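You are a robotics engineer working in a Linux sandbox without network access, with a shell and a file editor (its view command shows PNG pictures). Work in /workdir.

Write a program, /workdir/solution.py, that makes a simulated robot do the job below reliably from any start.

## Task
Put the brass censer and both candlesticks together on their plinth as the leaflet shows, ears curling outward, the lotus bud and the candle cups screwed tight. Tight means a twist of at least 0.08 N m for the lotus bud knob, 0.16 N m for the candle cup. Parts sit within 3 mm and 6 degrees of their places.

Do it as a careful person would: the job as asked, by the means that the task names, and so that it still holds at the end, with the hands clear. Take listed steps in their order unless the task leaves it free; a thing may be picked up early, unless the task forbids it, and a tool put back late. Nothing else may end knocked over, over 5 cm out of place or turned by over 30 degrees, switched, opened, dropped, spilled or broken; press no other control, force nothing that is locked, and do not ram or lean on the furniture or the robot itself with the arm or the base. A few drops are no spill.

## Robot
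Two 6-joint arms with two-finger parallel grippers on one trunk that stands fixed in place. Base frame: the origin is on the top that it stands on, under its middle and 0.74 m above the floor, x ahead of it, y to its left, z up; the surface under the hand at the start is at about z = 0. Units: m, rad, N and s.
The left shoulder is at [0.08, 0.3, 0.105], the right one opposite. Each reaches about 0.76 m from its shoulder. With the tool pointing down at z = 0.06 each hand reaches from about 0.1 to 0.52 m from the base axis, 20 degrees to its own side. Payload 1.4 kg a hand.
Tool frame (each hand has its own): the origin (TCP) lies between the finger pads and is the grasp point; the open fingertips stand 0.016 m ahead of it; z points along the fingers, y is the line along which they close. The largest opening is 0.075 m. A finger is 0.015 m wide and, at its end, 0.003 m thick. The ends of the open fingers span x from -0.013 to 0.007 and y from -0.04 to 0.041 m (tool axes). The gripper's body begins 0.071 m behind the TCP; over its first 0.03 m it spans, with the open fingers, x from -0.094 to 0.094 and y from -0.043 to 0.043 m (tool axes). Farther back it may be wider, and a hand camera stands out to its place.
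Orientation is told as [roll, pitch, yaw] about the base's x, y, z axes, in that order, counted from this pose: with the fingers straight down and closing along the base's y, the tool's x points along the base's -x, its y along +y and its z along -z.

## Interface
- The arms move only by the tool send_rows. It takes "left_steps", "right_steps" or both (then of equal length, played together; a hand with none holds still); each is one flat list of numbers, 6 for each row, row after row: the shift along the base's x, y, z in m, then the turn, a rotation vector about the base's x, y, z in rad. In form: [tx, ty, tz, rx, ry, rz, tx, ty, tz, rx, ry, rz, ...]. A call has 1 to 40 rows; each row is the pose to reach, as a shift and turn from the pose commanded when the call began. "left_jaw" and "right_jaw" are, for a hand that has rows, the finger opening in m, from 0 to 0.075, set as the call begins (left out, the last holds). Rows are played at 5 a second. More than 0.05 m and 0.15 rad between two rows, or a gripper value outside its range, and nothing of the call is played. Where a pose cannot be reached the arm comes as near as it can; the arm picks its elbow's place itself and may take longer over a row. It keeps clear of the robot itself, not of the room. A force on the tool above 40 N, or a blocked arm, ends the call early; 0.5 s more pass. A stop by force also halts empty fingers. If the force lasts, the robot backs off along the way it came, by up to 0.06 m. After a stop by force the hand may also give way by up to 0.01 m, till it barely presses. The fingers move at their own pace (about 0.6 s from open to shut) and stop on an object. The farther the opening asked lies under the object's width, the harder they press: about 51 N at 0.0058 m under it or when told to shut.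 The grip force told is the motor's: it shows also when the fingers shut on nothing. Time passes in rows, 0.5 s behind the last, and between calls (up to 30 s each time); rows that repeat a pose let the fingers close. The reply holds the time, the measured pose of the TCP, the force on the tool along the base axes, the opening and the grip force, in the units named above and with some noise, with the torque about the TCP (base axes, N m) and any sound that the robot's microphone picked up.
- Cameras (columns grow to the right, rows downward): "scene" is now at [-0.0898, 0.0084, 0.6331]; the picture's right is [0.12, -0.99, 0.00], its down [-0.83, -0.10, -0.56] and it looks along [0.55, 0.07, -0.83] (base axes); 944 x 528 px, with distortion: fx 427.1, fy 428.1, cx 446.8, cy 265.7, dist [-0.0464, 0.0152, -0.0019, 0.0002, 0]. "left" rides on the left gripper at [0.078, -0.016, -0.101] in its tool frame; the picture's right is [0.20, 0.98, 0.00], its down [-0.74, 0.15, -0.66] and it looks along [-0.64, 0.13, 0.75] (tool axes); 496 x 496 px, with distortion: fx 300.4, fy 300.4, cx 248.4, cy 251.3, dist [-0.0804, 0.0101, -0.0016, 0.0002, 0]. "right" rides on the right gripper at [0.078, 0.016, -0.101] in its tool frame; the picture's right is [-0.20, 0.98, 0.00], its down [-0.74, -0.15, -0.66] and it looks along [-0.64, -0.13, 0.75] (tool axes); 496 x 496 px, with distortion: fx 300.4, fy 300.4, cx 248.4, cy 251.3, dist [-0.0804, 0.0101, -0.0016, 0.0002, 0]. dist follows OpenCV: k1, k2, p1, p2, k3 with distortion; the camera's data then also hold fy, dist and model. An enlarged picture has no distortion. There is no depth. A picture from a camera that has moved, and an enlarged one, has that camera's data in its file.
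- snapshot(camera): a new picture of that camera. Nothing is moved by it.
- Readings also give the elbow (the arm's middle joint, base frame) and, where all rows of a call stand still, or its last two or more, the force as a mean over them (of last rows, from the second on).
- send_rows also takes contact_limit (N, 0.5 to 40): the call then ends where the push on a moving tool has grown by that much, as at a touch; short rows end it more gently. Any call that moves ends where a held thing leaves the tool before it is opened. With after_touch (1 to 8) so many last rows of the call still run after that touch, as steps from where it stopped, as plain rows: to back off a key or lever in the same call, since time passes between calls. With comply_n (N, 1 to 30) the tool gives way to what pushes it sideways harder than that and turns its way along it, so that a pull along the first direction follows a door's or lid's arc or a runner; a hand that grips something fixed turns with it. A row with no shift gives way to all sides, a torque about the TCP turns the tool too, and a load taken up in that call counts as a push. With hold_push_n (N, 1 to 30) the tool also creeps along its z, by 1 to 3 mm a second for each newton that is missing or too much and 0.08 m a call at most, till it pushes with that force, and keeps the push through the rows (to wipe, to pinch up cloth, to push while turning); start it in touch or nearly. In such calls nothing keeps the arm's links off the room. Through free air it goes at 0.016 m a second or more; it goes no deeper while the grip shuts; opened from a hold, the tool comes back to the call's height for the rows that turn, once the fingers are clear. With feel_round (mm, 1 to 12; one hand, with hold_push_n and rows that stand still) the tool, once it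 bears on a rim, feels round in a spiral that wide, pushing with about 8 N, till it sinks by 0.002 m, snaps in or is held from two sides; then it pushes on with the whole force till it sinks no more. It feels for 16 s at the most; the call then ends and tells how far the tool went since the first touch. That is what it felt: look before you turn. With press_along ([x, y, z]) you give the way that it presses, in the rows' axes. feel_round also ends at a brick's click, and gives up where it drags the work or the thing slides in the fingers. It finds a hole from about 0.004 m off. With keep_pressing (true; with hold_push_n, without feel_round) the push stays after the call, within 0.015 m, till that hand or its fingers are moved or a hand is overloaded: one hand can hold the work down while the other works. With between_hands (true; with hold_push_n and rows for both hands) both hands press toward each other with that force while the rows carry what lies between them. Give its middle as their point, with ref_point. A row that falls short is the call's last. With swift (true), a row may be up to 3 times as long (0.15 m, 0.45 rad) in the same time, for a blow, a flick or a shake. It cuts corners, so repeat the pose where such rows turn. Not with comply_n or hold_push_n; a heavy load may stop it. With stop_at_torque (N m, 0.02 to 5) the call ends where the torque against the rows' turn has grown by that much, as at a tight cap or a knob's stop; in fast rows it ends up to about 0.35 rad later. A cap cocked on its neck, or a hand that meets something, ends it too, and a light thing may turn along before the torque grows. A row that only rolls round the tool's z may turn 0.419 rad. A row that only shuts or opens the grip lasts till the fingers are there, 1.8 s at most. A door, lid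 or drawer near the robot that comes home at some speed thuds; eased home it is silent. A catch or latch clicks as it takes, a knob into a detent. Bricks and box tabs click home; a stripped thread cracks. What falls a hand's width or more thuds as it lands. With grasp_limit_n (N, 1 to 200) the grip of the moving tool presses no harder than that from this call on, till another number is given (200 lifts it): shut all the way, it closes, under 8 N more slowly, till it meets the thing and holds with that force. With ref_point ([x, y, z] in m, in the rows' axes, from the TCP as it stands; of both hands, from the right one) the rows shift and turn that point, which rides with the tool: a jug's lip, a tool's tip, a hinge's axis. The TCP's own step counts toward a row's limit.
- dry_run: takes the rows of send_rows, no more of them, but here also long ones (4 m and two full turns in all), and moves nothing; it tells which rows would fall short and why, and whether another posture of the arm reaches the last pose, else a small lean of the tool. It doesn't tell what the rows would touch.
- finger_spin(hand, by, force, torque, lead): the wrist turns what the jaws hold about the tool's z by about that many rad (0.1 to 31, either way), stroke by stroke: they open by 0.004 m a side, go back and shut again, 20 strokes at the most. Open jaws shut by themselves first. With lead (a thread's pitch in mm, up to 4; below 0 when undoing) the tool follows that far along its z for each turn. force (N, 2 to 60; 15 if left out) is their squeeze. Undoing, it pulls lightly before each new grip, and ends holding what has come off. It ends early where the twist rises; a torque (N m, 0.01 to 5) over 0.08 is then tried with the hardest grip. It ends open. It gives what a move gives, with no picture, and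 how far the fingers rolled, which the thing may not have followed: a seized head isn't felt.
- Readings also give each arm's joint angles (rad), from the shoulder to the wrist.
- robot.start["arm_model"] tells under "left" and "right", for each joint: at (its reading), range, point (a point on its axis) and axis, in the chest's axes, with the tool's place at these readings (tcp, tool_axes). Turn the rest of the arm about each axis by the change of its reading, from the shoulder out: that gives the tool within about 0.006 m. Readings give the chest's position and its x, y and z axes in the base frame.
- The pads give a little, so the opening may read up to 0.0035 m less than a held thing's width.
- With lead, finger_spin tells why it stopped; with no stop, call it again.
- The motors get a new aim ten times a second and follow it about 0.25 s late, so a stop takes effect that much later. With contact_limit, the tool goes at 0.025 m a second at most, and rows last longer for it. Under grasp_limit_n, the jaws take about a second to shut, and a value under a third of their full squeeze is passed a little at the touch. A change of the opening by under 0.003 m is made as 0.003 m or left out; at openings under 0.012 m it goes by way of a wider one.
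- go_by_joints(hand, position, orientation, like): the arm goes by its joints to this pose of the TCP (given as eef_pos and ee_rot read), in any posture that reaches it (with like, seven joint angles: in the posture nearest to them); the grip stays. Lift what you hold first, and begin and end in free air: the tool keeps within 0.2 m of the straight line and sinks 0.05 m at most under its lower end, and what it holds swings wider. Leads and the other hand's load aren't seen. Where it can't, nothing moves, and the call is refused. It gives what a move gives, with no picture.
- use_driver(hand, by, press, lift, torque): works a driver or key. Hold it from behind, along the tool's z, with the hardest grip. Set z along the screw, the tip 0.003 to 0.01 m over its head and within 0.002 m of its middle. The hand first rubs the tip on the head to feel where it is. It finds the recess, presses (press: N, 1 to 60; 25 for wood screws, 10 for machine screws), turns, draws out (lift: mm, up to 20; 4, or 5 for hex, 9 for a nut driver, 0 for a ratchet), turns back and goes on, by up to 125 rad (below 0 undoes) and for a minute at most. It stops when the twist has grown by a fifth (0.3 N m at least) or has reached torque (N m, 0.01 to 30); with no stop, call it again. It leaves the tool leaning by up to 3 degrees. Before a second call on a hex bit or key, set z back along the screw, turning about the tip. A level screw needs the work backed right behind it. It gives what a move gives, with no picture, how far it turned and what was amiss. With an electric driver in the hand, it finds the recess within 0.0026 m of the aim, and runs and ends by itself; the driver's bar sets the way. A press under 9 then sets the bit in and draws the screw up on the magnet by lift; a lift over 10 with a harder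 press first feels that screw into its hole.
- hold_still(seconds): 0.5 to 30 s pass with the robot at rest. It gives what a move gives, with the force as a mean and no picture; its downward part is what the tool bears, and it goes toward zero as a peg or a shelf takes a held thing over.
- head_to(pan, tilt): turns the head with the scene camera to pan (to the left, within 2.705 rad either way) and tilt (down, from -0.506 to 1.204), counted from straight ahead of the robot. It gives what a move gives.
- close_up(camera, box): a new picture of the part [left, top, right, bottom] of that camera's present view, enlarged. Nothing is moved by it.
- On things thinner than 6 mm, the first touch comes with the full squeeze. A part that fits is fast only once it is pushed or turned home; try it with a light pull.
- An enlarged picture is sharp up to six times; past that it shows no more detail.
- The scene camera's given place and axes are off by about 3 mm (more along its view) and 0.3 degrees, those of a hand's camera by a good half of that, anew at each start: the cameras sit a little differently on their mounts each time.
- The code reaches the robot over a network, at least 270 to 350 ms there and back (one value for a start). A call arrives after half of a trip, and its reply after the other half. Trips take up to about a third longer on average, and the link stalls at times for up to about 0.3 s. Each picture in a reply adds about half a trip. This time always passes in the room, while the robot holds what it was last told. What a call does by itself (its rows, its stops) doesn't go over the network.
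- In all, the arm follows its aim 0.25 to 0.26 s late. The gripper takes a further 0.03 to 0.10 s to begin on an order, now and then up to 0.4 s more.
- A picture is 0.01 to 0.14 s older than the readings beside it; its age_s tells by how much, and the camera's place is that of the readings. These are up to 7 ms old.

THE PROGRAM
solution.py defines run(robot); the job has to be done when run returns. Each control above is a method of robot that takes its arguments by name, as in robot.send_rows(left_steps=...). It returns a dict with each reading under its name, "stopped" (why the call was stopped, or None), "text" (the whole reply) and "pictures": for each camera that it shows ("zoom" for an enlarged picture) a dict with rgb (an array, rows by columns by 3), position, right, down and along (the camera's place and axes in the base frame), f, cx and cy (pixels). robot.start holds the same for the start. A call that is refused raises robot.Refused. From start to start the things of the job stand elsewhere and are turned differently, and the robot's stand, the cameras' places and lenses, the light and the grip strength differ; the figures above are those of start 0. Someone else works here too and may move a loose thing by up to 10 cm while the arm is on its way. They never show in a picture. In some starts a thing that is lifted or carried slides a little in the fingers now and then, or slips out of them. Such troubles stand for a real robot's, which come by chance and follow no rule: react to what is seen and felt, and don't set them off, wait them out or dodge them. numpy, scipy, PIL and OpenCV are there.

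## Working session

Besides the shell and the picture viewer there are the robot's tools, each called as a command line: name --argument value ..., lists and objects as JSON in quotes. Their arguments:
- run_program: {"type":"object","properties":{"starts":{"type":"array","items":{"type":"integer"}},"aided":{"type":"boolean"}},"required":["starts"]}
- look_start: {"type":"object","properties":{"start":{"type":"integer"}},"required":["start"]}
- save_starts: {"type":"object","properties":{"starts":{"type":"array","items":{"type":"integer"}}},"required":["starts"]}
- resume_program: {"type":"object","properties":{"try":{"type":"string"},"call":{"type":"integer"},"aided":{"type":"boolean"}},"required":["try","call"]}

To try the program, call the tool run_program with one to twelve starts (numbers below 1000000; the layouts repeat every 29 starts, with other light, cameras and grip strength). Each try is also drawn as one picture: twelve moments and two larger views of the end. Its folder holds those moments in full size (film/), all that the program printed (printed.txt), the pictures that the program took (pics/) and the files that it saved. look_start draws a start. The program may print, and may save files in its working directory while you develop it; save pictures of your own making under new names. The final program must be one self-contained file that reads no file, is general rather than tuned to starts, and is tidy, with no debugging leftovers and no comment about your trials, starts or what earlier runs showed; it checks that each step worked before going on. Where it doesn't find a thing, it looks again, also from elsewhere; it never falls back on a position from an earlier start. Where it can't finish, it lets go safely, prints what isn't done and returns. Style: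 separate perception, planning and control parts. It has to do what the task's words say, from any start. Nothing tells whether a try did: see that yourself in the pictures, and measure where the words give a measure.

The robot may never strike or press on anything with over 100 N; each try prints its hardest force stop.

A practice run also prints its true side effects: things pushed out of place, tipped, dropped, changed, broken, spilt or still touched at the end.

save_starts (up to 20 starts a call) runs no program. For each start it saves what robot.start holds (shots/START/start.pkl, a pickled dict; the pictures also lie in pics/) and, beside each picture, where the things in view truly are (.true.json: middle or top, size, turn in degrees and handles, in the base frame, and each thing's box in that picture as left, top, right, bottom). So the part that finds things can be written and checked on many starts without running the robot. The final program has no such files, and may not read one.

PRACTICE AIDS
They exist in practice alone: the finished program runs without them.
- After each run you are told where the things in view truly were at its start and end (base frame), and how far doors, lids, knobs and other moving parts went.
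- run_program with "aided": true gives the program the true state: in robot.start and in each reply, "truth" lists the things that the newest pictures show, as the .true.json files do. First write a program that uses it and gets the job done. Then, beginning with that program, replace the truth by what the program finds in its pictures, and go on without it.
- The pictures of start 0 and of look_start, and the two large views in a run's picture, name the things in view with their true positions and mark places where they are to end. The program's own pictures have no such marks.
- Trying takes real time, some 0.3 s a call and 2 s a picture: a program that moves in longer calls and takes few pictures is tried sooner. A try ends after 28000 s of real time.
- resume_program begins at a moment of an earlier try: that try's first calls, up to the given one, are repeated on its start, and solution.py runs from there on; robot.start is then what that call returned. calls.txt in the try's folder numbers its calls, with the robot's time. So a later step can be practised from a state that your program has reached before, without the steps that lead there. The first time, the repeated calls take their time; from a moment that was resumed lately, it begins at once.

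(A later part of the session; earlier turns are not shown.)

```bash
cd /workdir && cat src/70_look.py
```

```text
# =============================================================================
# Control: keeping an eye on things
# =============================================================================

class Lookout:
    """Takes pictures and keeps the scene up to date from them.

    puzzles are where brass was seen but no part made out. unseen weighs the places to be searched.
    """

    TOUR = ((0.35, 0.41, 0.23, -0.55, 0.75, -0.3), (0.41, 0.36, 0.24, -0.75, 0.63, 0.65),
            (0.3, 0.33, 0.22, -0.44, 0.78, -0.35), (0.35, 0.29, 0.25, -0.91, 0.78, -0.35),
            (0.36, 0.27, 0.21, -0.48, 0.36, -0.27), (0.37, 0.25, 0.26, -0.35, 0.49, 0.53),
            (0.3, 0.16, 0.22, -0.9, 0.55, 0.24), (0.24, 0.08, 0.21, -0.54, 0.68, -0.71),
            (0.26, 0.06, 0.23, -0.09, 0.73, 0.16), (0.4, 0.02, 0.21, -0.44, 0.52, 0.18),
            (0.42, 0.13, 0.26, 0.23, 0.6, -0.38), (0.36, 0.17, 0.21, 0.1, 0.48, 0.24))
    HEAD_TOUR = (0.4, 0.75), (-0.4, 0.75), (0, 0.6), (0, 0.95)
    HEAD_SEARCH = (0, 1.05), (0.9, 1.0), (-0.9, 1.0)
    LOOKS = 18
    PLACES = np.array([place for place in level_grid((-0.01, 0.64), (-0.81, 0.82), 0.03, 0.03).reshape(-1, 3)
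                       if 0.1 < np.hypot(place[0] - 0.06, abs(place[1]) - 0.3) < 0.6 and norm(place) > 0.1])

    def __init__(self, driver, scene, mover, rng):
        self.driver, self.scene, self.mover, self.rng = driver, scene, mover, rng
        self.puzzles, self.unseen = [], np.ones(len(self.PLACES))

    def blockers(self, without=()):
        bodies = self.scene.things() + self.mover.bodies("left") + self.mover.bodies("right")
        return [body for body in bodies if body not in without]

    # --- Getting to know the robot and the table

    def survey(self):
        """Calibrates the arms and cameras, and finds all things."""
        views = self.calibrate()
        leaflet = find_leaflet(self.driver.rig.landmarks, self.rng)
        self.scene.fixtures += [leaflet] if leaflet else []
        self.search()
        if not self.scene.plinth.part:
            raise Trouble("the plinth is nowhere to be seen")
        self.level(views)
        self.measure_plinth(self.scene.plinth.part)
        self.scene.note_table()

    def calibrate(self):
        """Takes overlapping pictures with all cameras and adjusts the rig to them; returns the views."""
        driver, views = self.driver, []
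        for side, arm in driver.arms.items():
            place = driver.pose(side)[:2, 3]
            driver.swing(side, [arm.backward(tool_pose([*place, *way[:1]], 0, way[1])) for way in ((0.165, 0.15), (0.23, 0.6))])
            driver.relax(side)
            self.mover.travel(side, parked(arm))
        views += [driver.turn_head(*direction) for direction in self.HEAD_TOUR]
        views.append(driver.close_up("scene", np.array([[0.55, 0.25, 0.1], [0.55, -0.25, 0.1]]), 0.05))
        for side, arm in driver.arms.items():
            for x, y, z, heading, tilt, roll in self.TOUR:
                tool = tool_pose([x, y * arm.sign, z], heading * arm.sign, tilt) @ turn(2, roll * arm.sign)
                self.mover.travel(side, arm.backward(tool))
                views.append(driver.snapshot(side))
            self.mover.travel(side, parked(arm))
        fitting = driver.rig.calibrate(views)
        log("cal", fitting)  #D
        if np.median(fitting) < 15:
            raise Trouble("the pictures show too little to calibrate the arms")
        return views

    def level(self, views):
        """Lays the calibrated frame's z = 0 on the table, as the standing parts show it from several sides."""
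        points, spreads, masks = [], [], [past_fingers(view) for view in views]
        for part in [part for part in self.scene.loose if lean_of(part.pose) < DEG]:
            seeing = [view for view, mask in zip(views, masks) if view.inside(pixels := view.pixels(part.box)).all()
                      and mask[tuple(pixels.astype(int).T[::-1])].all()]
            seeing = [views[0]] + sorted(seeing, key=lambda view: -view.scale_at(part.middle))[:4]
            probe = Body(part.shape, part.pose, spread(4, 4, 5, 0.3, 0.3, 3))
            fit_bodies([probe], seeing, self.scene.things([part]), reach=6 * MM)
            if probe.support > SURE - 0.1:
                points.append(probe.pose[:3, 3])
                spreads.append(np.hypot(probe.doubt[2, 2] ** 0.5, 0.4 * MM))
        change = table_plane(np.reshape(points, (-1, 3)), np.array(spreads))
        log("level", mm(difference(change, np.eye(4))), "rest", (apply(change, np.reshape(points, (-1, 3)))[:, 2] / MM).round(1), (np.array(spreads) / MM).round(1))  #D
        self.driver.rig.move_frame(change)
        eye = self.driver.wide_view("scene").eye
        for body in self.scene.things():
            height, ray = body.pose[2, 3] * (lean_of(body.pose) > DEG), apply(change, body.pose[:3, 3]) - eye
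            body.pose = make_pose(body.pose[:3, :3], eye + ray * (height - eye[2]) / ray[2])

    def measure_plinth(self, plinth):
        self.face(plinth.middle, 150)
        views = [self.driver.close_up("scene", apply(plinth.pose, [[x, 0, PLINTH_TOP]]), 0.085) for x in (-0.125, 0, 0.125)]
        plinth.pose, plinth.doubt = standing(*plinth.pose[:2, 3], 0, yaw_of(plinth.pose)), spread(5, 5, 0.15, 0.03, 0.03, 2)
        self.fit([plinth], [view for view in views if view], [self.scene.plinth.part], 9 * MM, "plinth")
        plinth.pose = standing(*plinth.pose[:2, 3], 0, yaw_of(plinth.pose))

    # --- Finding things

    def search(self):
        """Looks until all is found: from the head, and then with an arm posed to show what was hidden."""
        boards = [body for body in self.scene.fixtures if body.shape.look == "paper"]
        self.unseen[:] = ~hidden(self.driver.wide_view("scene").eye, self.PLACES, boards)
        for side in SIDES:
            self.mover.park(side)
        for attempt in range(self.LOOKS):
            if self.scene.plinth.part and not self.scene.missing():
                break
            if attempt < len(self.HEAD_SEARCH):
                self.scan(self.driver.turn_head(*self.HEAD_SEARCH[attempt]))
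            elif attempt == len(self.HEAD_SEARCH):
                self.check_seats()
            else:
                with contextlib.suppress(Trouble):
                    self.look_from_elsewhere()

    def look_from_elsewhere(self):
        """Poses an arm to show the places least seen so far, and looks at them."""
        driver, lookouts = self.driver, []
        for side, arm in driver.arms.items():
            weights = self.unseen * (self.PLACES[:, 1] * arm.sign > -0.05) * (self.unseen > 0.02 * self.unseen.max())
            if (own := np.flatnonzero(weights)).size:
                lookouts.append((*best_lookout(arm, driver.wide_view(side), driver.rig.mounts[side], driver.wide_view("scene").eye,
                                               self.PLACES[own], weights[own], self.scene, self.rng), side, own))
        _, posture, shown, side, own = max(lookouts, key=lambda lookout: lookout[0])
        log("  lookout", side, round(_, 1), "of", self.unseen.sum().round(1), np.average(self.PLACES[own], 0, shown + 1e-9).round(2))  #D
        self.unseen[own] -= 0.4 * shown
        self.mover.park(OTHER[side])
        self.mover.travel(side, posture, WIDE_OPEN)
        self.review(side, np.average(self.PLACES[own], 0, shown + 1e-9), 200)

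    def review(self, side, point, border=130):
        """Looks around a point from the head and from a hand. Returns whether anything has changed."""
        view = self.face(point, border) or self.driver.snapshot("scene")
        return self.scan(view) | self.scan(self.driver.snapshot(side))

    def scan(self, view):
        """Forgets the parts that a wide view shows to be gone, and notes new ones. Returns whether there were any."""
        scene = self.scene
        if not scene.plinth.part:
            scene.plinth.part = find_plinth(view, self.blockers())
        before = [part for part in scene.things() if part.shape.holds]
        shares = dict(zip(before, brass_shown(view, before, self.blockers(before))))
        log("  scan", view.camera, [(p.shape.name[-4:], round(float(a), 2), round(float(b), 2), round(float(c), 2)) for p, (a, b, c) in shares.items() if a > 0.3 and b < 0.75])  #D
        keep("scan", view, bodies=[(b.shape.name, b.pose) for b in scene.things()], qs=dict(self.driver.q))  #D
        for part, (shown, _, bare) in shares.items():
            if shown > 0.35 and bare > 0.5 and self.is_gone(part, view):
                scene.forget(part)
        if scene.missing():
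            self.unseen[well_seen(view, self.PLACES, self.blockers(scene.things()))] *= 0.15
            self.unseen[well_seen(view, self.PLACES, self.blockers())] *= 0.3
        tried = [] if scene.missing() else list(self.puzzles)
        while blobs := [(place, radius) for place, radius in brass_blobs(view, self.blockers())
                        if all(norm(place - other) > 0.012 for other in tried)]:
            tried.append(blobs[0][0])
            part = self.examine(view.camera, *blobs[0])
            if not part:
                self.note_puzzle(blobs[0][0])
                continue
            scene.loose.append(part)
            if scene.shortage(part.shape) < 0:
                twins = [twin for twin in scene.loose if twin.shape is part.shape]
                unseen = [twin for twin in twins if twin in shares and shares[twin][0] <= 0.35]
                for twin in unseen or [min(twins, key=lambda twin: twin.support)]:
                    scene.forget(twin)
        return set(before) != {part for part in scene.things() if part.shape.holds}

    def is_gone(self, part, view):
        """Whether a closer look bears out that there is bare ground where a part stood."""
        if view.camera != "scene" and not well_seen(view, part.middle[None], [])[0]:
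            return False
        zoom = self.driver.close_up(view.camera, part.box)
        return zoom is not None and brass_shown(zoom, [part], self.blockers([part]))[0][2] > 0.45

    def note_puzzle(self, place):
        self.puzzles.append(place)
        self.unseen[norm(self.PLACES - place) < 0.04] += 3 / sum(norm(place - other) < 0.02 for other in self.puzzles)

    def examine(self, camera, place, radius):
        """The part that a patch of brass is: standing as usual, or else a missing one that has fallen."""
        view, known, plinth = self.driver.close_up(camera, place[None], radius + 0.035), self.blockers(), self.scene.plinth.part
        if view is None:
            return None
        part = identify(view, place, radius, [(shape, rest) for shape in PARTS for rest in usual_rests(shape)], known)
        if not part and self.scene.table is not None:
            on_plinth = plinth.shape.distance(apply(inverse(plinth.pose), place[None]))[0] < 0.01
            part = identify(view, place, radius, [(shape, shift(z=height) @ rest) for shape in self.scene.missing()
                                                  for rest in shape.rests for height in (0, PLINTH_TOP)[:1 + on_plinth]], known)
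        log("  blob", camera, place.round(3), round(radius, 3), part and (part.shape.name, part.pose[:3, 3].round(4), round(part.support, 2), round(lean_of(part.pose) / DEG)))  #D
        keep("blob", view, place=place, radius=radius, bodies=[(b.shape.name, b.pose) for b in self.scene.things()], qs=dict(self.driver.q), post=[(part.shape.name, part.pose)] if part else [])  #D
        return part

    def check_plinth(self):
        """Finds the plinth anew; if it has been moved, all that is on it goes along."""
        known = self.scene.plinth.part
        found = find_plinth(self.face(known.middle, 150) or self.driver.snapshot("scene"), self.blockers([known]))
        if found:
            offset = inverse(known.pose) @ found.pose
            found.pose = found.pose @ turn(2, np.pi * (offset[0, 0] < 0))
            self.measure_plinth(found)
            if found.support > LIKELY and norm(difference(found.pose, known.pose) * [1, 1, 0, 0, 0, 0.15]) > 3 * MM:
                self.scene.carry(self.scene.plinth, found.pose @ inverse(known.pose))

    def check_seats(self):
        """Looks whether missing parts are in or on their seats."""
        for seat in self.scene.seats if self.scene.table is not None else ():
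            if not seat.part and seat.base.part and self.scene.shortage(seat.shape) > 0:
                heights = {0.0, seat.thread, min(seat.entry, 0.02)}
                parts = [Body(seat.shape, seat.raised(height), spread(3, 3, 1.5, 4, 4, 4)) for height in heights]
                views = self.zooms(np.concatenate([part.box for part in parts]))
                for part in parts:
                    self.fit([part], views, tag="seat")
                part = max(parts, key=lambda part: part.support)
                if part.support > SURE and brass_shown(views[0], [part], [])[0][1] > 0.7:
                    self.settle(seat, part)

    def settle(self, seat, part):
        """Notes a part as seated if it is, and else as loose."""
        self.scene.forget(part)
        self.scene.fill(seat if seat.base and seat.takes(part) else Seat(part.shape), part)

    # --- Measuring things

    def face(self, point, border=70):
        """Turns the head to a point unless that is well in view; returns the new view, if any."""
        view = self.driver.wide_view("scene")
        if view.inside(view.pixels(point), border):
            return None
        way = point - view.eye
        return self.driver.turn_head(np.arctan2(way[1], way[0]), min(1.2, np.arctan2(-way[2], norm(way[:2]))))

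    def zooms(self, points, border=0.009):
        """Enlarged pictures of points, from the head and from each hand that has them before its camera."""
        middle = points.mean(0)
        self.face(middle)
        cameras = [side for side in SIDES if norm(self.driver.pose(side)[:3, 3] - middle) < 0.6]
        views = [self.driver.close_up(camera, points, border) for camera in ["scene", *cameras]]
        return [view for view in views if view]

    def watch(self, seat, part, side, tools):
        """Poses the idle arm to show a part at its seat from the side, clear of the other at all its tool poses."""
        driver, idle, arm = self.driver, OTHER[side], self.driver.arms[side]
        busy = [robot_bodies(side, arm.frames(q, arm.true_links), driver.width(side))
                for q in [*arm.solve(np.array(tools)), driver.q[side]] if np.isfinite(q).all()]
        guide, members = self.guide(seat)
        posture = best_watch(driver.arms[idle], driver.wide_view(idle), driver.rig.mounts[idle], driver.width(idle),
                             [part, guide], self.scene.things([seat.part, *members]),
                             apply(tools[0], driver.rig.mounts[side][:3, 3]), busy, self.scene.floor(), self.rng)
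        log("  watch", idle, None if posture is None else (driver.arms[idle].forward(posture)[:3, 3] - seat.pose[:3, 3]).round(2))  #D
        if posture is not None:
            with contextlib.suppress(Trouble):
                self.mover.travel(idle, posture)

    def fit(self, bodies, views, without=(), reach=4 * MM, tag=""):
        prior = [(b.shape if b.shape.name == "stack" else b.shape.name, b.pose, b.doubt) for b in bodies]  #D
        fitted = fit_bodies(bodies, views, self.blockers([*bodies, *without]), reach)
        log_fit(self, tag, bodies, views, fitted, prior, without, reach)  #D
        return fitted

    def locate(self, part):
        """Measures a loose part, and with it the hand that is about to take it."""
        upright = lean_of(part.pose) < 1.5 * DEG and abs(part.pose[2, 3]) < 3 * MM
        tilt = 0.2 if upright else 2 if part.shape is EAR else 5
        views, known, fits = self.zooms(part.box), copy.copy(part), []
        for yaw in (0, -7, 7, -14, 14, -21, 21) + (180, 173, 187) * len(post_under(part)):
            part.pose = spun(known, yaw * DEG)
            part.doubt = spread(3, 3, 0.5 if upright else 1.2, tilt, tilt, 4)
            fitted = self.fit([part], views, reach=9 * MM, tag="locate")
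            fits.append((part.support + 0.02 * (not yaw), part.pose, fitted))
            if part.support > SURE + 0.1 or (upright and not part.shape.period):
                break
        part.support, part.pose, views = max(fits, key=lambda fit: fit[0])
        if part.support < LIKELY:
            self.scene.forget(part)
            raise Trouble(f"the {part.shape.name} is not where it was")
        self.driver.adopt(views)
        if norm(difference(part.pose, known.pose)[3:]) > 60 * DEG:
            raise Trouble(f"the {part.shape.name} stands the other way round")

    def measure_turn(self, seat):
        """Finds how a seated part is turned within its play, if the pictures tell."""
        part = seat.part
        views = self.zooms(part.box)
        probes = [Body(part.shape, spun(part, yaw * DEG), spread(1, 1, 0.2, 0.1, 0.1, 1.5))
                  for yaw in (0, -1.5, 1.5, -3, 3, -4.5, 4.5)]
        for probe in probes:
            self.fit([probe], views, [part], 3 * MM, "turn")
        best = max(probes, key=lambda probe: probe.support + 0.01 * (probe is probes[0]))
        log("  TURN", [(round(self.scene.askew(p) / DEG, 1), round(p.support, 2)) for p in [part] + probes], truth_askew())  #D
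        if best.support > max(LIKELY, min(probe.support for probe in probes)) + 0.08:
            self.scene.spin(seat, yaw_of(inverse(part.pose) @ best.pose))

    def guide(self, seat):
        """What a seat is on, as one body with its origin at the seat's mouth, and the parts that this is made of."""
        on_plinth = seat.base is self.scene.plinth
        parts = [seat.base.part] if on_plinth else [p for p in self.scene.stack(seat.base) if p is not seat.part]
        guide = merged(parts, seat.raised(seat.entry))
        guide.doubt = spread(0.6, 0.6, 0.15, 0.03, 0.03, 0.15) if on_plinth else spread(1, 1, 0.2, 0.1, 0.1, 1)
        return guide, parts

    def around(self, seat):
        """Points around the mouth of a seat; on the plinth they take in an end of it."""
        length, width = {STAND: (0.175, 0.05), FOOT: (0.05, 0.05)}.get(seat.shape, (0.03, 0.03))
        return apply(seat.raised(seat.entry - 0.02), [(x, y, 0) for x in (-length, length) for y in (-width, width)])

    def sight_grip(self, seat, border):
        """Finds the gripped part in new pictures: as before, unless they clearly show it to have slid or swung."""
        grip = self.scene.grip
        part, tool = grip.part, self.driver.pose(grip.side)
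        part.pose = tool @ grip.pose
        views = self.zooms(np.r_[part.box, self.around(seat)] if seat else part.box, border)
        self.mover.check(grip.side)
        guide, members = self.guide(seat) if seat else (None, [])
        cover = Cover(part.shape, views, self.blockers([part]))

        def sight(body):
            bodies = [body] + ([copy.copy(guide)] if seat else [])
            return Sighting(bodies, self.fit(bodies, views, [part] + members, tag="grip"), cover, part.pose)

        first = sight(as_before(grip, tool))
        if first.sure:
            return first, False
        best = max(map(sight, as_slid(grip, tool, cover)), key=lambda sighting: sighting.merit * sighting.clear)
        slid = best.clear and best.merit > first.merit + 0.1 * first.outline + 2
        log("   doubt", [(round(s.outline), round(float(s.brass), 2), round(float(s.astray), 2)) for s in (first, best)], slid, round(best.moved / MM, 1))  #D
        return (best if slid else first), slid

    def measure_grip(self, seat=None):
        """Measures how the gripped part sits in the hand, and with it the seat that it is near.

        Away from a seat, pictures that show nothing clear leave it as it was.
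        """
        grip = self.scene.grip
        for border in 0.009, 0.035, 0.009:
            sighting, slid = self.sight_grip(seat, border)
            near = sighting.moved < 5 * MM
            if sighting.clear or (seat and sighting.possible):
                self.driver.adopt(sighting.views)
                grip.part.pose = sighting.part.pose
                grip.pose = inverse(self.driver.pose(grip.side)) @ grip.part.pose
                self.driver.load_point[grip.side] = apply(grip.pose, grip.part.shape.centre)
                if slid or sighting.outline > grip.anchored_by:
                    grip.anchor, grip.anchored_by = (grip.pose, sighting.outline) if near else (None, 0)
                for guide in sighting.guides:
                    self.note_guide(seat, guide)
            if sighting.possible and near:
                return
        if seat and not sighting.possible:
            raise Trouble(f"the {grip.part.shape.name} cannot be made out in the hand")

    def block_hangs(self, grip):
        """Whether the tenon of a lifted ear is seen to be still in wood."""
        tenon = Body(TENON, self.driver.pose(grip.side) @ grip.pose)
        hands = [body for body in self.blockers() if body.shape.look == "robot"]
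        shares = np.array([brass_shown(view, [tenon], hands)[0] for view in self.zooms(tenon.box)])
        log("  tenon", shares.round(2).tolist())  #D
        return shares[:, 0] @ shares[:, 2] > 0.6 * max(shares[:, 0].sum(), 0.3)

    def sight_offered(self, side):
        """The gripped part as the other hand sees it."""
        part = self.scene.grip.part
        probe = Body(part.shape, part.pose, spread(1.5, 1.5, 1.5, 0.5, 0.5, 0.5))
        view = self.driver.close_up(side, part.box, 0.009)
        views = self.fit([probe], [view] if view else [], [part], 6 * MM, "offered")
        if probe.support < LIKELY:
            raise Trouble(f"the {side} hand does not see the {part.shape.name}")
        self.driver.adopt(views)
        return probe

    def note_guide(self, seat, guide):
        """Shifts and turns what a seat is on to where it was seen."""
        if guide.support < LIKELY - 0.15:
            raise Trouble(f"the {seat.base.shape.name} is not where it was")
        mouth = seat.raised(seat.entry)
        self.scene.carry(seat.base, standing(*guide.pose[:2, 3], mouth[2, 3], yaw_of(guide.pose)) @ inverse(mouth))

    def inspect(self, seat):
        """Measures how a part sits in its seat: as it should, unless another pose fits the pictures clearly better."""
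        part = seat.part
        guide, members = self.guide(seat)
        views = self.zooms(np.r_[part.box, self.around(seat)])
        tilt = 0.2 if seat.base is self.scene.plinth else 1.0
        tries = []
        for doubt in spread(1, 1, 1.5 if seat.twist else 0.3, tilt, tilt, 2), spread(2, 2, 2, 2, 2, 3):
            bodies = [Body(part.shape, part.pose, doubt), copy.copy(guide)]
            tries.append((bodies, self.fit(bodies, views, [part] + members, tag="inspect")))
        (probe, guide), views = max(tries, key=lambda fit: fit[0][0].support + 0.04 * (fit is tries[0]))
        if probe.support < LIKELY + 0.03:
            self.scene.forget(part)
            raise Trouble(f"the {part.shape.name} is not seen in its seat")
        self.note_guide(seat, guide)
        self.driver.adopt(views)
        part.pose = probe.pose
        log("  SEAT", part.shape.name, (np.array(seat.error(part)) / [MM, MM, DEG]).round(1), round(lean_of(part.pose) / DEG, 1))  #D
        self.settle(seat, part)
        if not seat.part:
            raise Trouble(f"the {part.shape.name} does not sit right")
```

```bash
cd /workdir && cat src/75_hands.py src/80_job.py
```

```text
# =============================================================================
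# Control: taking, seating and screwing
# =============================================================================

class Hands:
    """The work at the parts. engaged tells which hands are at one, with the hold that each uses."""

    STAND_OFF = 0.12
    LIGHT_PRESS, FIRM_PRESSES = 3.0, (16.0, 21.0, 25.0)

    def __init__(self, driver, scene, mover, lookout, planner):
        self.driver, self.scene, self.mover, self.lookout, self.planner = driver, scene, mover, lookout, planner
        self.engaged, self.free_height = {}, None

    def glide(self, side, pose, *arguments, **options):
        self.mover.check(side, self.driver.glide(side, pose, *arguments, **options))

    def approach(self, side, tool, jaw=None):
        """Takes a hand to a pose, and looks from a way off whether things still stand as known."""
        arm = self.driver.arms[side]
        route = self.mover.route(side, arm.solve(tool, 0.0, self.driver.payload[side]), jaw or 0.0)
        far = np.flatnonzero(norm(arm.forward(route)[:, :3, 3] - tool[:3, 3]) > self.STAND_OFF)
        pause = min(far[-1] + 1, len(route) - 1) if len(far) else 0
        if pause:
            self.mover.follow(side, route[:pause], jaw and min(jaw, self.driver.width(side)))
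        if self.lookout.review(side, tool[:3, 3]):
            raise Trouble("things have been moved")
        self.mover.follow(side, route[pause:], jaw)

    def enter(self, grasp, tool):
        """Brings the open fingers around a part from in front of it."""
        side = grasp.side
        if norm(apply(inverse(tool), self.driver.pose(side)[:3, 3])[:2]) > 5 * MM:
            self.glide(side, self.mover.backed_off(side, tool))
        self.engaged[side] = grasp.hold
        self.glide(side, tool @ shift(z=-12 * MM))
        for _ in range(3):
            self.glide(side, tool, 0.006)
            if norm(difference(self.driver.pose(side), tool)[:3]) < 1.8 * MM:
                break

    def check_width(self, side, hold, name):
        log("  shut", self.driver.width(side), self.driver.readings[side + "_gripper_force"])  #D
        if abs(self.driver.width(side) + MM - hold.width) > 4.5 * MM:
            raise Trouble(f"the fingers have not shut on the {name}")

    def shut_on(self, part, grasp):
        """Grips a measured part; returns the grip."""
        side, tool = grasp.side, part.pose @ grasp.pose
        self.enter(grasp, tool)
        log("  at grasp", mm(difference(self.driver.pose(side), tool)))  #D
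        pose = inverse(self.driver.pose(side)) @ part.pose
        self.mover.check(side, self.driver.set_jaw(side, 0.0))
        self.check_width(side, grasp.hold, part.shape.name)
        pose[1, 3] -= apply(pose, grasp.hold.point)[1]
        self.driver.load_point[side] = apply(pose, part.shape.centre)
        return Grip(side, part, grasp.hold, pose)

    def open_and_leave(self, side):
        """Takes all force off a part, opens the fingers, and backs off along them."""
        here, hold = self.driver.pose(side), self.engaged.pop(side)
        self.driver.trim[side] = np.zeros(6)
        self.driver.glide(side, here, learn=False, payload=0.0)
        self.driver.set_jaw(side, hold.parting)
        self.glide(side, self.mover.backed_off(side, here), learn=False)

    def get_clear(self):
        """Takes the hands away from the parts that they are at; a gripped part is lifted free."""
        for side in list(self.engaged):
            if self.mover.grip(side):
                here = self.driver.pose(side)
                del self.engaged[side]
                self.glide(side, shift(z=max(self.free_height - here[2, 3], 0)) @ here, 0.006,
                           payload=self.scene.grip.part.shape.mass)
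            else:
                self.open_and_leave(side)

    def take(self, move):
        """Picks a loose part up."""
        part, grasp, side = move.part, move.grasp, move.grasp.side
        self.mover.park(OTHER[side])
        with self.planner.trying(side, part.pose @ grasp.pose):
            self.approach(side, self.mover.backed_off(side, part.pose @ grasp.pose), grasp.hold.opening)
            self.lookout.locate(part)
            spot, tool = self.planner.source(part), part.pose @ grasp.pose
            if not np.isfinite(spot.costs(self.driver.arms[side], grasp.hold, tool[None], strict=0.2)[0]):
                raise Trouble(f"the {part.shape.name} needs another grasp")
            if not self.driver.can_reach(side, [tool, shift(z=spot.rise) @ tool]):
                raise Trouble(f"the {side} hand does not get at the {part.shape.name} this way")
            grip = self.shut_on(part, grasp)
            self.scene.forget(part)
            self.scene.fixtures += post_under(part)
            part.times_taken += 1
            self.scene.grip, self.free_height = grip, tool[2, 3] + spot.rise
            self.glide(side, shift(z=spot.rise) @ tool, 0.008, payload=part.shape.mass)
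            log("  lifted", mm(difference(self.driver.pose(side), shift(z=spot.rise) @ tool)), self.driver.width(side))  #D
            self.lookout.measure_grip()
            self.mend_slide(grip, spot)
            if spot.snug:
                self.shed_block(grip, spot, tool)
            del self.engaged[side]

    def mend_slide(self, grip, spot):
        """If a part slid in the fingers as it was lifted: lifts it higher, or sets it back if it is barely held."""
        side, here = grip.side, self.driver.pose(grip.side)
        *aside, lift = (grip.part.pose - spot.pose)[:3, 3]
        if lift > spot.rise - 7 * MM:
            return
        log("SLID", np.round(aside, 4), round(lift, 4), round(grip.bite, 4))  #D
        in_line = norm(np.array(aside)) < 3 * MM or lift < 0.018 or not spot.snug
        if in_line and (grip.bite < 5 * MM or (spot.snug and lift < 0.018)):
            self.glide(side, shift(z=-max(lift, 0)) @ here, 0.004, learn=False)
            grip.part.pose = spot.pose
            self.scene.fill(Seat(spot.shape), grip.part)
            raise Trouble(f"the {spot.shape.name} slid in the fingers")
        self.free_height = here[2, 3] + spot.rise - lift
        self.glide(side, shift(z=spot.rise - lift) @ here, 0.006)

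    def shed_block(self, grip, spot, tool):
        """If the light block has come up with an ear, sets it down again and rocks the ear out of it."""
        side, mouth = grip.side, standing(*spot.pose[:2, 3], EAR_POST.high[2] / 2, yaw_of(spot.pose))
        for rocking in 3 * DEG, 6 * DEG, None:
            if not self.lookout.block_hangs(grip):
                return
            self.glide(side, tool, 0.006, learn=False)
            if rocking:
                heights = np.arange(0, 0.024, 0.0008)
                angles = rocking * np.sin(heights / 0.0008 * np.pi / 3)
                lifts = np.array([shift(z=height) for height in heights])
                poses = lifts @ mouth @ turn(0, angles) @ turn(1, angles / 2) @ inverse(mouth) @ tool
                arm = self.driver.arms[side]
                self.mover.check(side, self.driver.trace(side, poses[arm.margin(arm.solve(poses)) > 0]))
                self.glide(side, shift(z=spot.rise) @ tool, 0.008)
        grip.part.pose = spot.pose
        self.scene.fill(Seat(EAR), grip.part)
        raise Trouble("the ear sticks in its block")

    def hand_over(self, handover):
        """Passes the gripped part to the other hand."""
        giver, taking, part = self.scene.grip.side, handover.taking, self.scene.grip.part
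        self.mover.park(taking.side)
        self.mover.travel(giver, self.driver.arms[giver].solve(handover.tool))
        self.lookout.measure_grip()
        before = self.driver.arms[taking.side].solve(part.pose @ taking.pose @ shift(z=-BACK_OFF))
        self.mover.travel(taking.side, before, taking.hold.opening)
        with self.planner.trying_in_air(taking.hold):
            grip = self.shut_on(self.lookout.sight_offered(taking.side), taking)
        self.engaged[giver], grip.part = self.scene.grip.hold, part
        self.scene.grip = grip
        del self.engaged[taking.side]
        self.glide(taking.side, self.driver.pose(taking.side), learn=False, payload=part.shape.mass)
        self.open_and_leave(giver)
        self.lookout.measure_grip()

    def put(self, seat, spin, sweep):
        """Brings the gripped part to a seat, lowers it home, and lets it go."""
        grip, side = self.scene.grip, self.scene.grip.side
        arm = self.driver.arms[side]

        def tool(height, aside=(0, 0)):
            pose = seat.raised(height) @ shift(*aside) @ turn(2, spin)
            return arm.eased(pose @ inverse(grip.pose), pose[:3, 3], seat.sway * height)

        self.mover.park(OTHER[side])
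        if seat.is_socket:
            self.lookout.measure_turn(seat.base)
        arrivals = np.array([tool(seat.entry + height) for height in (26 * MM, 20 * MM, 14 * MM, HOVER)])
        q = arm.solve(arrivals)
        roomy = (arm.margin(q) > JOINT_MARGIN) & (self.mover.gaps(side, np.nan_to_num(q)) > LEAST_GAP)
        with self.planner.trying(side, tool(0)):
            self.approach(side, arrivals[np.argmax(roomy) if roomy.any() else -1])
        if seat.base:
            ways = [tool(seat.entry + 3 * MM), tool(0), tool(0) @ shift(z=-BACK_OFF)]
            ways += [seat.pose @ turn(2, spin - share * sweep) @ inverse(grip.pose) for share in (0.5, 1) if seat.twist]
            self.lookout.watch(seat, Body(seat.shape, ways[0] @ grip.pose), side, ways)
        if seat.is_socket:
            self.lookout.measure_turn(seat.base)
        self.lookout.measure_grip(seat if seat.base else None)
        if not np.isfinite(self.planner.target(seat).costs(arm, grip.hold, tool(0)[None], strict=0.2)[0]):
            raise Trouble(f"the {seat.shape.name} has shifted in the fingers")
        self.engaged[side], self.free_height = grip.hold, tool(seat.entry + HOVER)[2, 3]
        for aside in seat.taps():
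            if seat.base:
                self.line_up(seat, functools.partial(tool, aside=aside))
            if self.lower(seat, functools.partial(tool, aside=aside)):
                break
            self.glide(side, tool(seat.entry + 5 * MM), 0.006, learn=False, payload=seat.shape.mass)
        else:
            seat.refusals += 1
            raise Trouble(f"the {seat.shape.name} does not go into its seat")
        if seat.is_socket:
            with contextlib.suppress(Trouble):
                self.square_up(grip, seat.base)
        grip.part.pose = self.driver.pose(side) @ grip.pose
        self.scene.fill(seat, grip.part)
        seat.tight = False
        if seat.twist:
            self.turn(seat, Grasp(side, grip.hold, inverse(grip.pose)), spin, spin - sweep, self.LIGHT_PRESS)
        self.open_and_leave(side)
        if seat.base:
            self.lookout.inspect(seat)
        else:
            self.lookout.locate(grip.part)

    def line_up(self, seat, tool):
        """Holds the gripped part just over its seat, until the pictures show it in line."""
        grip, side = self.scene.grip, self.scene.grip.side

        def miss():
            return difference(self.driver.pose(side) @ grip.pose, tool(seat.entry) @ grip.pose)

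        self.glide(side, tool(seat.entry + 6 * MM), 0.004)
        for _ in range(4):
            for height in (4 * MM, 2.5 * MM, 2.5 * MM, 2.5 * MM, 2.5 * MM):
                if miss()[2] < 4.5 * MM and norm(miss()[:2]) < 0.75 * seat.play:
                    break
                self.glide(side, tool(seat.entry + height), 0.004)
                log("   settle", mm(miss()))  #D
            self.lookout.measure_grip(seat)
            log("  miss", mm(miss()), self.driver.width(side))  #D
            if norm(miss()[:2]) < seat.play and norm(miss()[3:]) < 1.5 * DEG:
                return

    def lower(self, seat, tool):
        """Lowers the gripped part. Returns whether it went home, or onto its thread."""
        grip, side = self.scene.grip, self.scene.grip.side

        def height():
            return (self.driver.pose(side) @ grip.pose)[2, 3] - seat.pose[2, 3]

        for stage in np.arange(seat.entry - 7 * MM, 5 * MM, -30 * MM):
            self.glide(side, tool(stage), 0.003 if stage > seat.entry - 0.01 else 0.006, learn=False)
            log("  down", round(stage / MM), mm(difference(self.driver.pose(side), tool(stage))))  #D
            if height() > stage + 4.5 * MM:
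                return False
        self.glide(side, tool(seat.thread - 2 * MM), 0.004, learn=False, payload=-0.1, late=True)
        log("  home", mm(difference(self.driver.pose(side), tool(seat.thread))), self.driver.readings[side + "_wrist_force"])  #D
        if not seat.base or seat.entry > 20 * MM:
            return not seat.base or -5 * MM < height() < 5.5 * MM
        self.lookout.measure_grip(seat)
        log("  depth", (np.array(seat.error(grip.part)) / [MM, MM, DEG]).round(1), round(lean_of(grip.part.pose) / DEG, 1))  #D
        corners = apply(inverse(seat.pose) @ grip.part.pose, seat.shape.corners[seat.shape.corners[:, 2] == 0])
        return height() < seat.thread + 1.1 * MM if seat.thread else corners[:, 2].max() < seat.entry - 2 * MM

    def square_up(self, grip, seat):
        """Turns the bowl in a seat into line with the plinth, by the gripped ear in its socket.

        Screwing the bud down leaves the bowl at one end of its play.
        """
        side, bowl = grip.side, seat.part

        def bearing():
            x, y, _ = apply(inverse(bowl.pose) @ self.driver.pose(side), grip.pose[:3, 3])
            return np.arctan2(y, x)

        for _ in range(4):
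            askew, before = self.scene.askew(bowl), bearing()
            if abs(askew) < 0.7 * DEG:
                return
            self.glide(side, spun(bowl, -askew) @ inverse(bowl.pose) @ self.driver.pose(side), 0.0015)
            log("  square", round(askew / DEG, 1), round(wrap(bearing() - before) / DEG, 1), self.driver.readings[side + "_wrist_force"])  #D
            self.scene.spin(seat, wrap(bearing() - before))
            self.lookout.measure_turn(seat)

    def stroke_poses(self, seat, grasp, azimuths):
        return seat.raised(seat.error(seat.part)[1]) @ turn(2, azimuths) @ grasp.pose

    def turn(self, seat, grasp, begin, end, press, limit=None):
        """Shuts on a screwed part and turns it clockwise, pressing down.

        With a limit (N m) the turn ends where the twist reaches it. Returns whether it did.
        """
        side, load = grasp.side, -press / GRAVITY
        self.driver.load_point[side] = apply(inverse(grasp.pose), grasp.hold.point)
        start = self.stroke_poses(seat, grasp, np.full(6, begin))
        loads = np.interp(range(6), (2, 5), (self.driver.payload[side], load))
        self.mover.check(side, self.driver.trace(side, start, loads, jaw=0.0))
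        self.check_width(side, grasp.hold, seat.shape.name)
        azimuths = np.linspace(begin, end, int((begin - end) / (0.05 if limit else 0.125)) + 2)[1:]
        stopped = self.driver.trace(side, self.stroke_poses(seat, grasp, azimuths), stop_at_torque=limit or 0.7)
        local = inverse(seat.pose) @ self.driver.pose(side) @ inverse(grasp.pose)
        log("  turn", press, limit, round(begin / DEG), round(end / DEG), round(wrap(yaw_of(local) - end) / DEG), (local[:3, 3] / MM).round(1), round(lean_of(local) / DEG, 1), stopped, self.driver.readings[side + "_wrist_force"], self.driver.readings[side + "_moment"], self.driver.width(side))  #D
        turned = wrap(begin - yaw_of(local))
        sunk = min(max(turned, 0) / (2 * np.pi) * PITCH, max(seat.error(seat.part)[1], 0))
        seat.part.pose = seat.part.pose @ shift(z=-sunk)
        if stopped and not (limit and "torque" in stopped):
            self.mover.check(side, stopped)
        return bool(stopped) and turned < 25 * DEG

    def come_round(self, seat, stroke, azimuth):
        """Lets a screwed part go, and takes the open hand around it to an azimuth."""
        grasp, side = stroke.grasp, stroke.grasp.side
        middle = (stroke.begin + stroke.end) / 2
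        now = middle + wrap(yaw_of(inverse(seat.pose) @ self.driver.pose(side) @ inverse(grasp.pose)) - middle)
        if self.driver.payload[side]:
            loads = np.linspace(self.driver.payload[side], 0, 3)[1:]
            self.mover.check(side, self.driver.trace(side, self.stroke_poses(seat, grasp, np.full(2, now)), loads))
        azimuths = np.r_[[now] * 3, np.linspace(now, azimuth, int(abs(azimuth - now) / 0.13) + 2)[1:], azimuth]
        self.mover.check(side, self.driver.trace(side, self.stroke_poses(seat, grasp, azimuths), jaw=grasp.hold.opening))

    @contextlib.contextmanager
    def around(self, seat, press, longest):
        """Keeps open fingers around a screwed part for a while; gives the stroke that they are to make."""
        stroke = self.planner.stroke(seat, press, longest)
        if stroke is None:
            raise Trouble(f"no hand can turn the {seat.shape.name}")
        grasp, side = stroke.grasp, stroke.grasp.side
        log("STROKE", side, press, round(np.arccos(-grasp.pose[2, 2]) / DEG), (np.array([stroke.entry, stroke.begin, stroke.end]) / DEG).round(), round(stroke.cost, 1))  #D
        self.mover.park(OTHER[side])
        tools = self.stroke_poses(seat, grasp, np.r_[stroke.entry, np.linspace(stroke.begin, stroke.end, 4)])
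        with self.planner.trying(side, tools[0]):
            self.approach(side, self.mover.backed_off(side, tools[0]), grasp.hold.opening)
            self.lookout.watch(seat, seat.part, side, tools)
            self.lookout.inspect(seat)
            self.enter(grasp, self.stroke_poses(seat, grasp, stroke.entry))
            yield stroke
            self.come_round(seat, stroke, stroke.entry)
            self.open_and_leave(side)

    def run_down(self, seat):
        """Screws a part down lightly, until it is seen to sit on its base."""
        with self.around(seat, self.LIGHT_PRESS, 10) as stroke:
            each, idle = (stroke.begin - stroke.end) / (2 * np.pi) * PITCH, 0
            while (height := seat.error(seat.part)[1]) > 0.5 * MM and idle < 2:
                count = int(min(6, np.ceil(height / each)))
                for _ in range(count):
                    self.come_round(seat, stroke, stroke.begin)
                    self.turn(seat, stroke.grasp, stroke.begin, stroke.end, self.LIGHT_PRESS * (1 + idle))
                self.come_round(seat, stroke, stroke.entry)
                self.lookout.inspect(seat)
                idle += height - seat.error(seat.part)[1] < 0.3 * count * each
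        if height > seat.thread - MM:
            self.scene.fill(Seat(seat.shape), seat.part)
        if height > 1.5 * MM:
            raise Trouble(f"the {seat.shape.name} does not screw down")

    def tighten(self, seat):
        """Screws a part home, pressing so that what it sits on bears the twist, until that is felt twice."""
        if seat.error(seat.part)[1] > 0.8 * MM:
            self.run_down(seat)
        felt, press = 0, self.FIRM_PRESSES[seat.tightenings % len(self.FIRM_PRESSES)]
        seat.tightenings += 1
        with self.around(seat, press, 5) as stroke:
            for _ in range(12):
                self.come_round(seat, stroke, stroke.begin)
                held = self.turn(seat, stroke.grasp, stroke.begin, stroke.end, press, 1.3 * seat.twist)
                felt = felt + 1 if held else max(felt - 0.5, 0)
                if felt >= 2:
                    self.come_round(seat, stroke, stroke.begin)
                    self.turn(seat, stroke.grasp, stroke.begin, stroke.end, press, 2.2 * seat.twist)
                    break
        self.lookout.inspect(seat)
        seat.tight = felt >= 2 and seat.error(seat.part)[1] < 1.2 * MM
        if not seat.tight:
            raise Trouble(f"the {seat.shape.name} is not felt to be tight")


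# =============================================================================
# The job
# =============================================================================

class Job:
    """Works through the leaflet's steps, always from what the scene is seen to be."""

    TRIES_FOR_A_STEP = 24
    TRIES_WITH_A_GRIP = 7

    def __init__(self, robot):
        rng = np.random.default_rng(0)
        self.driver, self.scene = Driver(robot), Scene()
        self.mover = Mover(self.driver, self.scene, rng)
        self.lookout = Lookout(self.driver, self.scene, self.mover, rng)
        self.planner = Planner(self.driver.arms, self.scene, rng)
        self.hands = Hands(self.driver, self.scene, self.mover, self.lookout, self.planner)
        self.move, self.sought = None, []

    def assemble(self):
        tries, troubles = collections.Counter(), 0
        while seats := self.scene.pending() or self.final_check():
            tries[seats[0].shape] += 1
            try:
                if troubles:
                    self.recover(troubles)
                self.advance(seats)
                troubles = 0
            except (Trouble, np.linalg.LinAlgError) as trouble:
                log("TROUBLE", trouble)  #D
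                troubles += 1
                if tries[seats[0].shape] > self.TRIES_FOR_A_STEP:
                    raise Trouble(str(trouble)) from trouble
            if tries[seats[0].shape] > 2 * self.TRIES_FOR_A_STEP:
                raise Trouble(f"the {seats[0].shape.name} cannot be brought to its seat")
            checkpoint(self)  #D

    def advance(self, seats):
        """Does the next piece of work toward finishing the seats of one step."""
        if self.scene.grip:
            return self.deliver(self.scene.grip, self.move)
        missing = self.scene.missing()
        if missing and (missing != self.sought or seats[0].shape in missing):
            self.lookout.search()
            self.sought = self.scene.missing()
            if self.scene.pending() != seats:
                return None
        for seat in seats:
            if seat.part:
                return self.hands.tighten(seat)
        self.move = self.planner.next_move(seats)
        log("MOVE", self.move.part.shape.name, self.move.part.pose[:3, 3].round(3), self.move.grasp.side, self.move.part.shape.holds.index(self.move.grasp.hold), round(np.arccos(-self.move.grasp.pose[2, 2]) / DEG), round(self.move.grasp.cost, 1), self.move.seat and (bool(self.move.seat.base), self.move.seat.pose[:3, 3].round(3)))  #D
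        return self.hands.take(self.move)

    def deliver(self, grip, move):
        """Brings the gripped part to its seat, by way of the other hand if need be; else sets it down."""
        move.tries += 1
        arm, seat = self.driver.arms[grip.side], move.seat
        if seat and (seat.base is None or seat.base.part) and move.tries <= self.TRIES_WITH_A_GRIP:
            if spin := self.planner.target(seat).spin_for(arm, grip):
                return self.hands.put(seat, *spin)
            if handover := self.planner.handover(grip, seat):
                log("HANDOVER", round(handover.cost, 1), grip.part.shape.holds.index(handover.taking.hold), handover.tool[:3, 3].round(3))  #D
                return self.hands.hand_over(handover)
        return self.set_down(grip)

    def set_down(self, grip):
        seat = self.planner.place_to_rest(grip)
        log("SET DOWN", seat.pose[:3, 3].round(3))  #D
        self.hands.put(seat, *self.planner.target(seat).spin_for(self.driver.arms[grip.side], grip))

    def recover(self, troubles):
        """Gets the hands clear after trouble; if it lasts, looks at everything anew."""
        self.hands.get_clear()
        if troubles > 1:
            if not self.scene.grip:
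                for side in SIDES:
                    self.mover.rise(side)
                    self.mover.park(side)
            self.lookout.check_plinth()
            for direction in self.lookout.HEAD_SEARCH:
                self.lookout.scan(self.driver.turn_head(*direction))

    def final_check(self):
        """Parks the arms and looks the set over. Returns the seats that need more work."""
        with contextlib.suppress(Trouble):
            self.hands.get_clear()
            for side in SIDES:
                self.mover.park(side)
            self.lookout.scan(self.lookout.face(self.scene.plinth.part.middle, 150) or self.driver.snapshot("scene"))
        return self.scene.pending()

    def let_go(self):
        """Leaves whatever is held on the table, and parks the arms."""
        with contextlib.suppress(Trouble):
            self.hands.get_clear()
        for _ in range(3):
            with contextlib.suppress(Trouble):
                if self.scene.grip:
                    self.set_down(self.scene.grip)
        for side in SIDES:
            with contextlib.suppress(Trouble):
                self.hands.get_clear()
                self.mover.park(side)

    def undone(self):
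        return [f"{seat.shape.name} not {'tight' if seat.part else 'in place'}" for seat in self.scene.seats if not seat.done]


def run(robot):
    robot = Recorder(robot)  #D
    job = Job(robot)
    try:
        job.lookout.survey()
        after_survey(job)  #D
        job.assemble()
        print("The censer and both candlesticks are assembled on the plinth.")
    except Trouble as trouble:
        job.let_go()
        print(f"Stopped: {trouble}. Not done: {', '.join(job.undone())}.")
    log("END", job.undone(), "cpu", time.process_time())  #D
```

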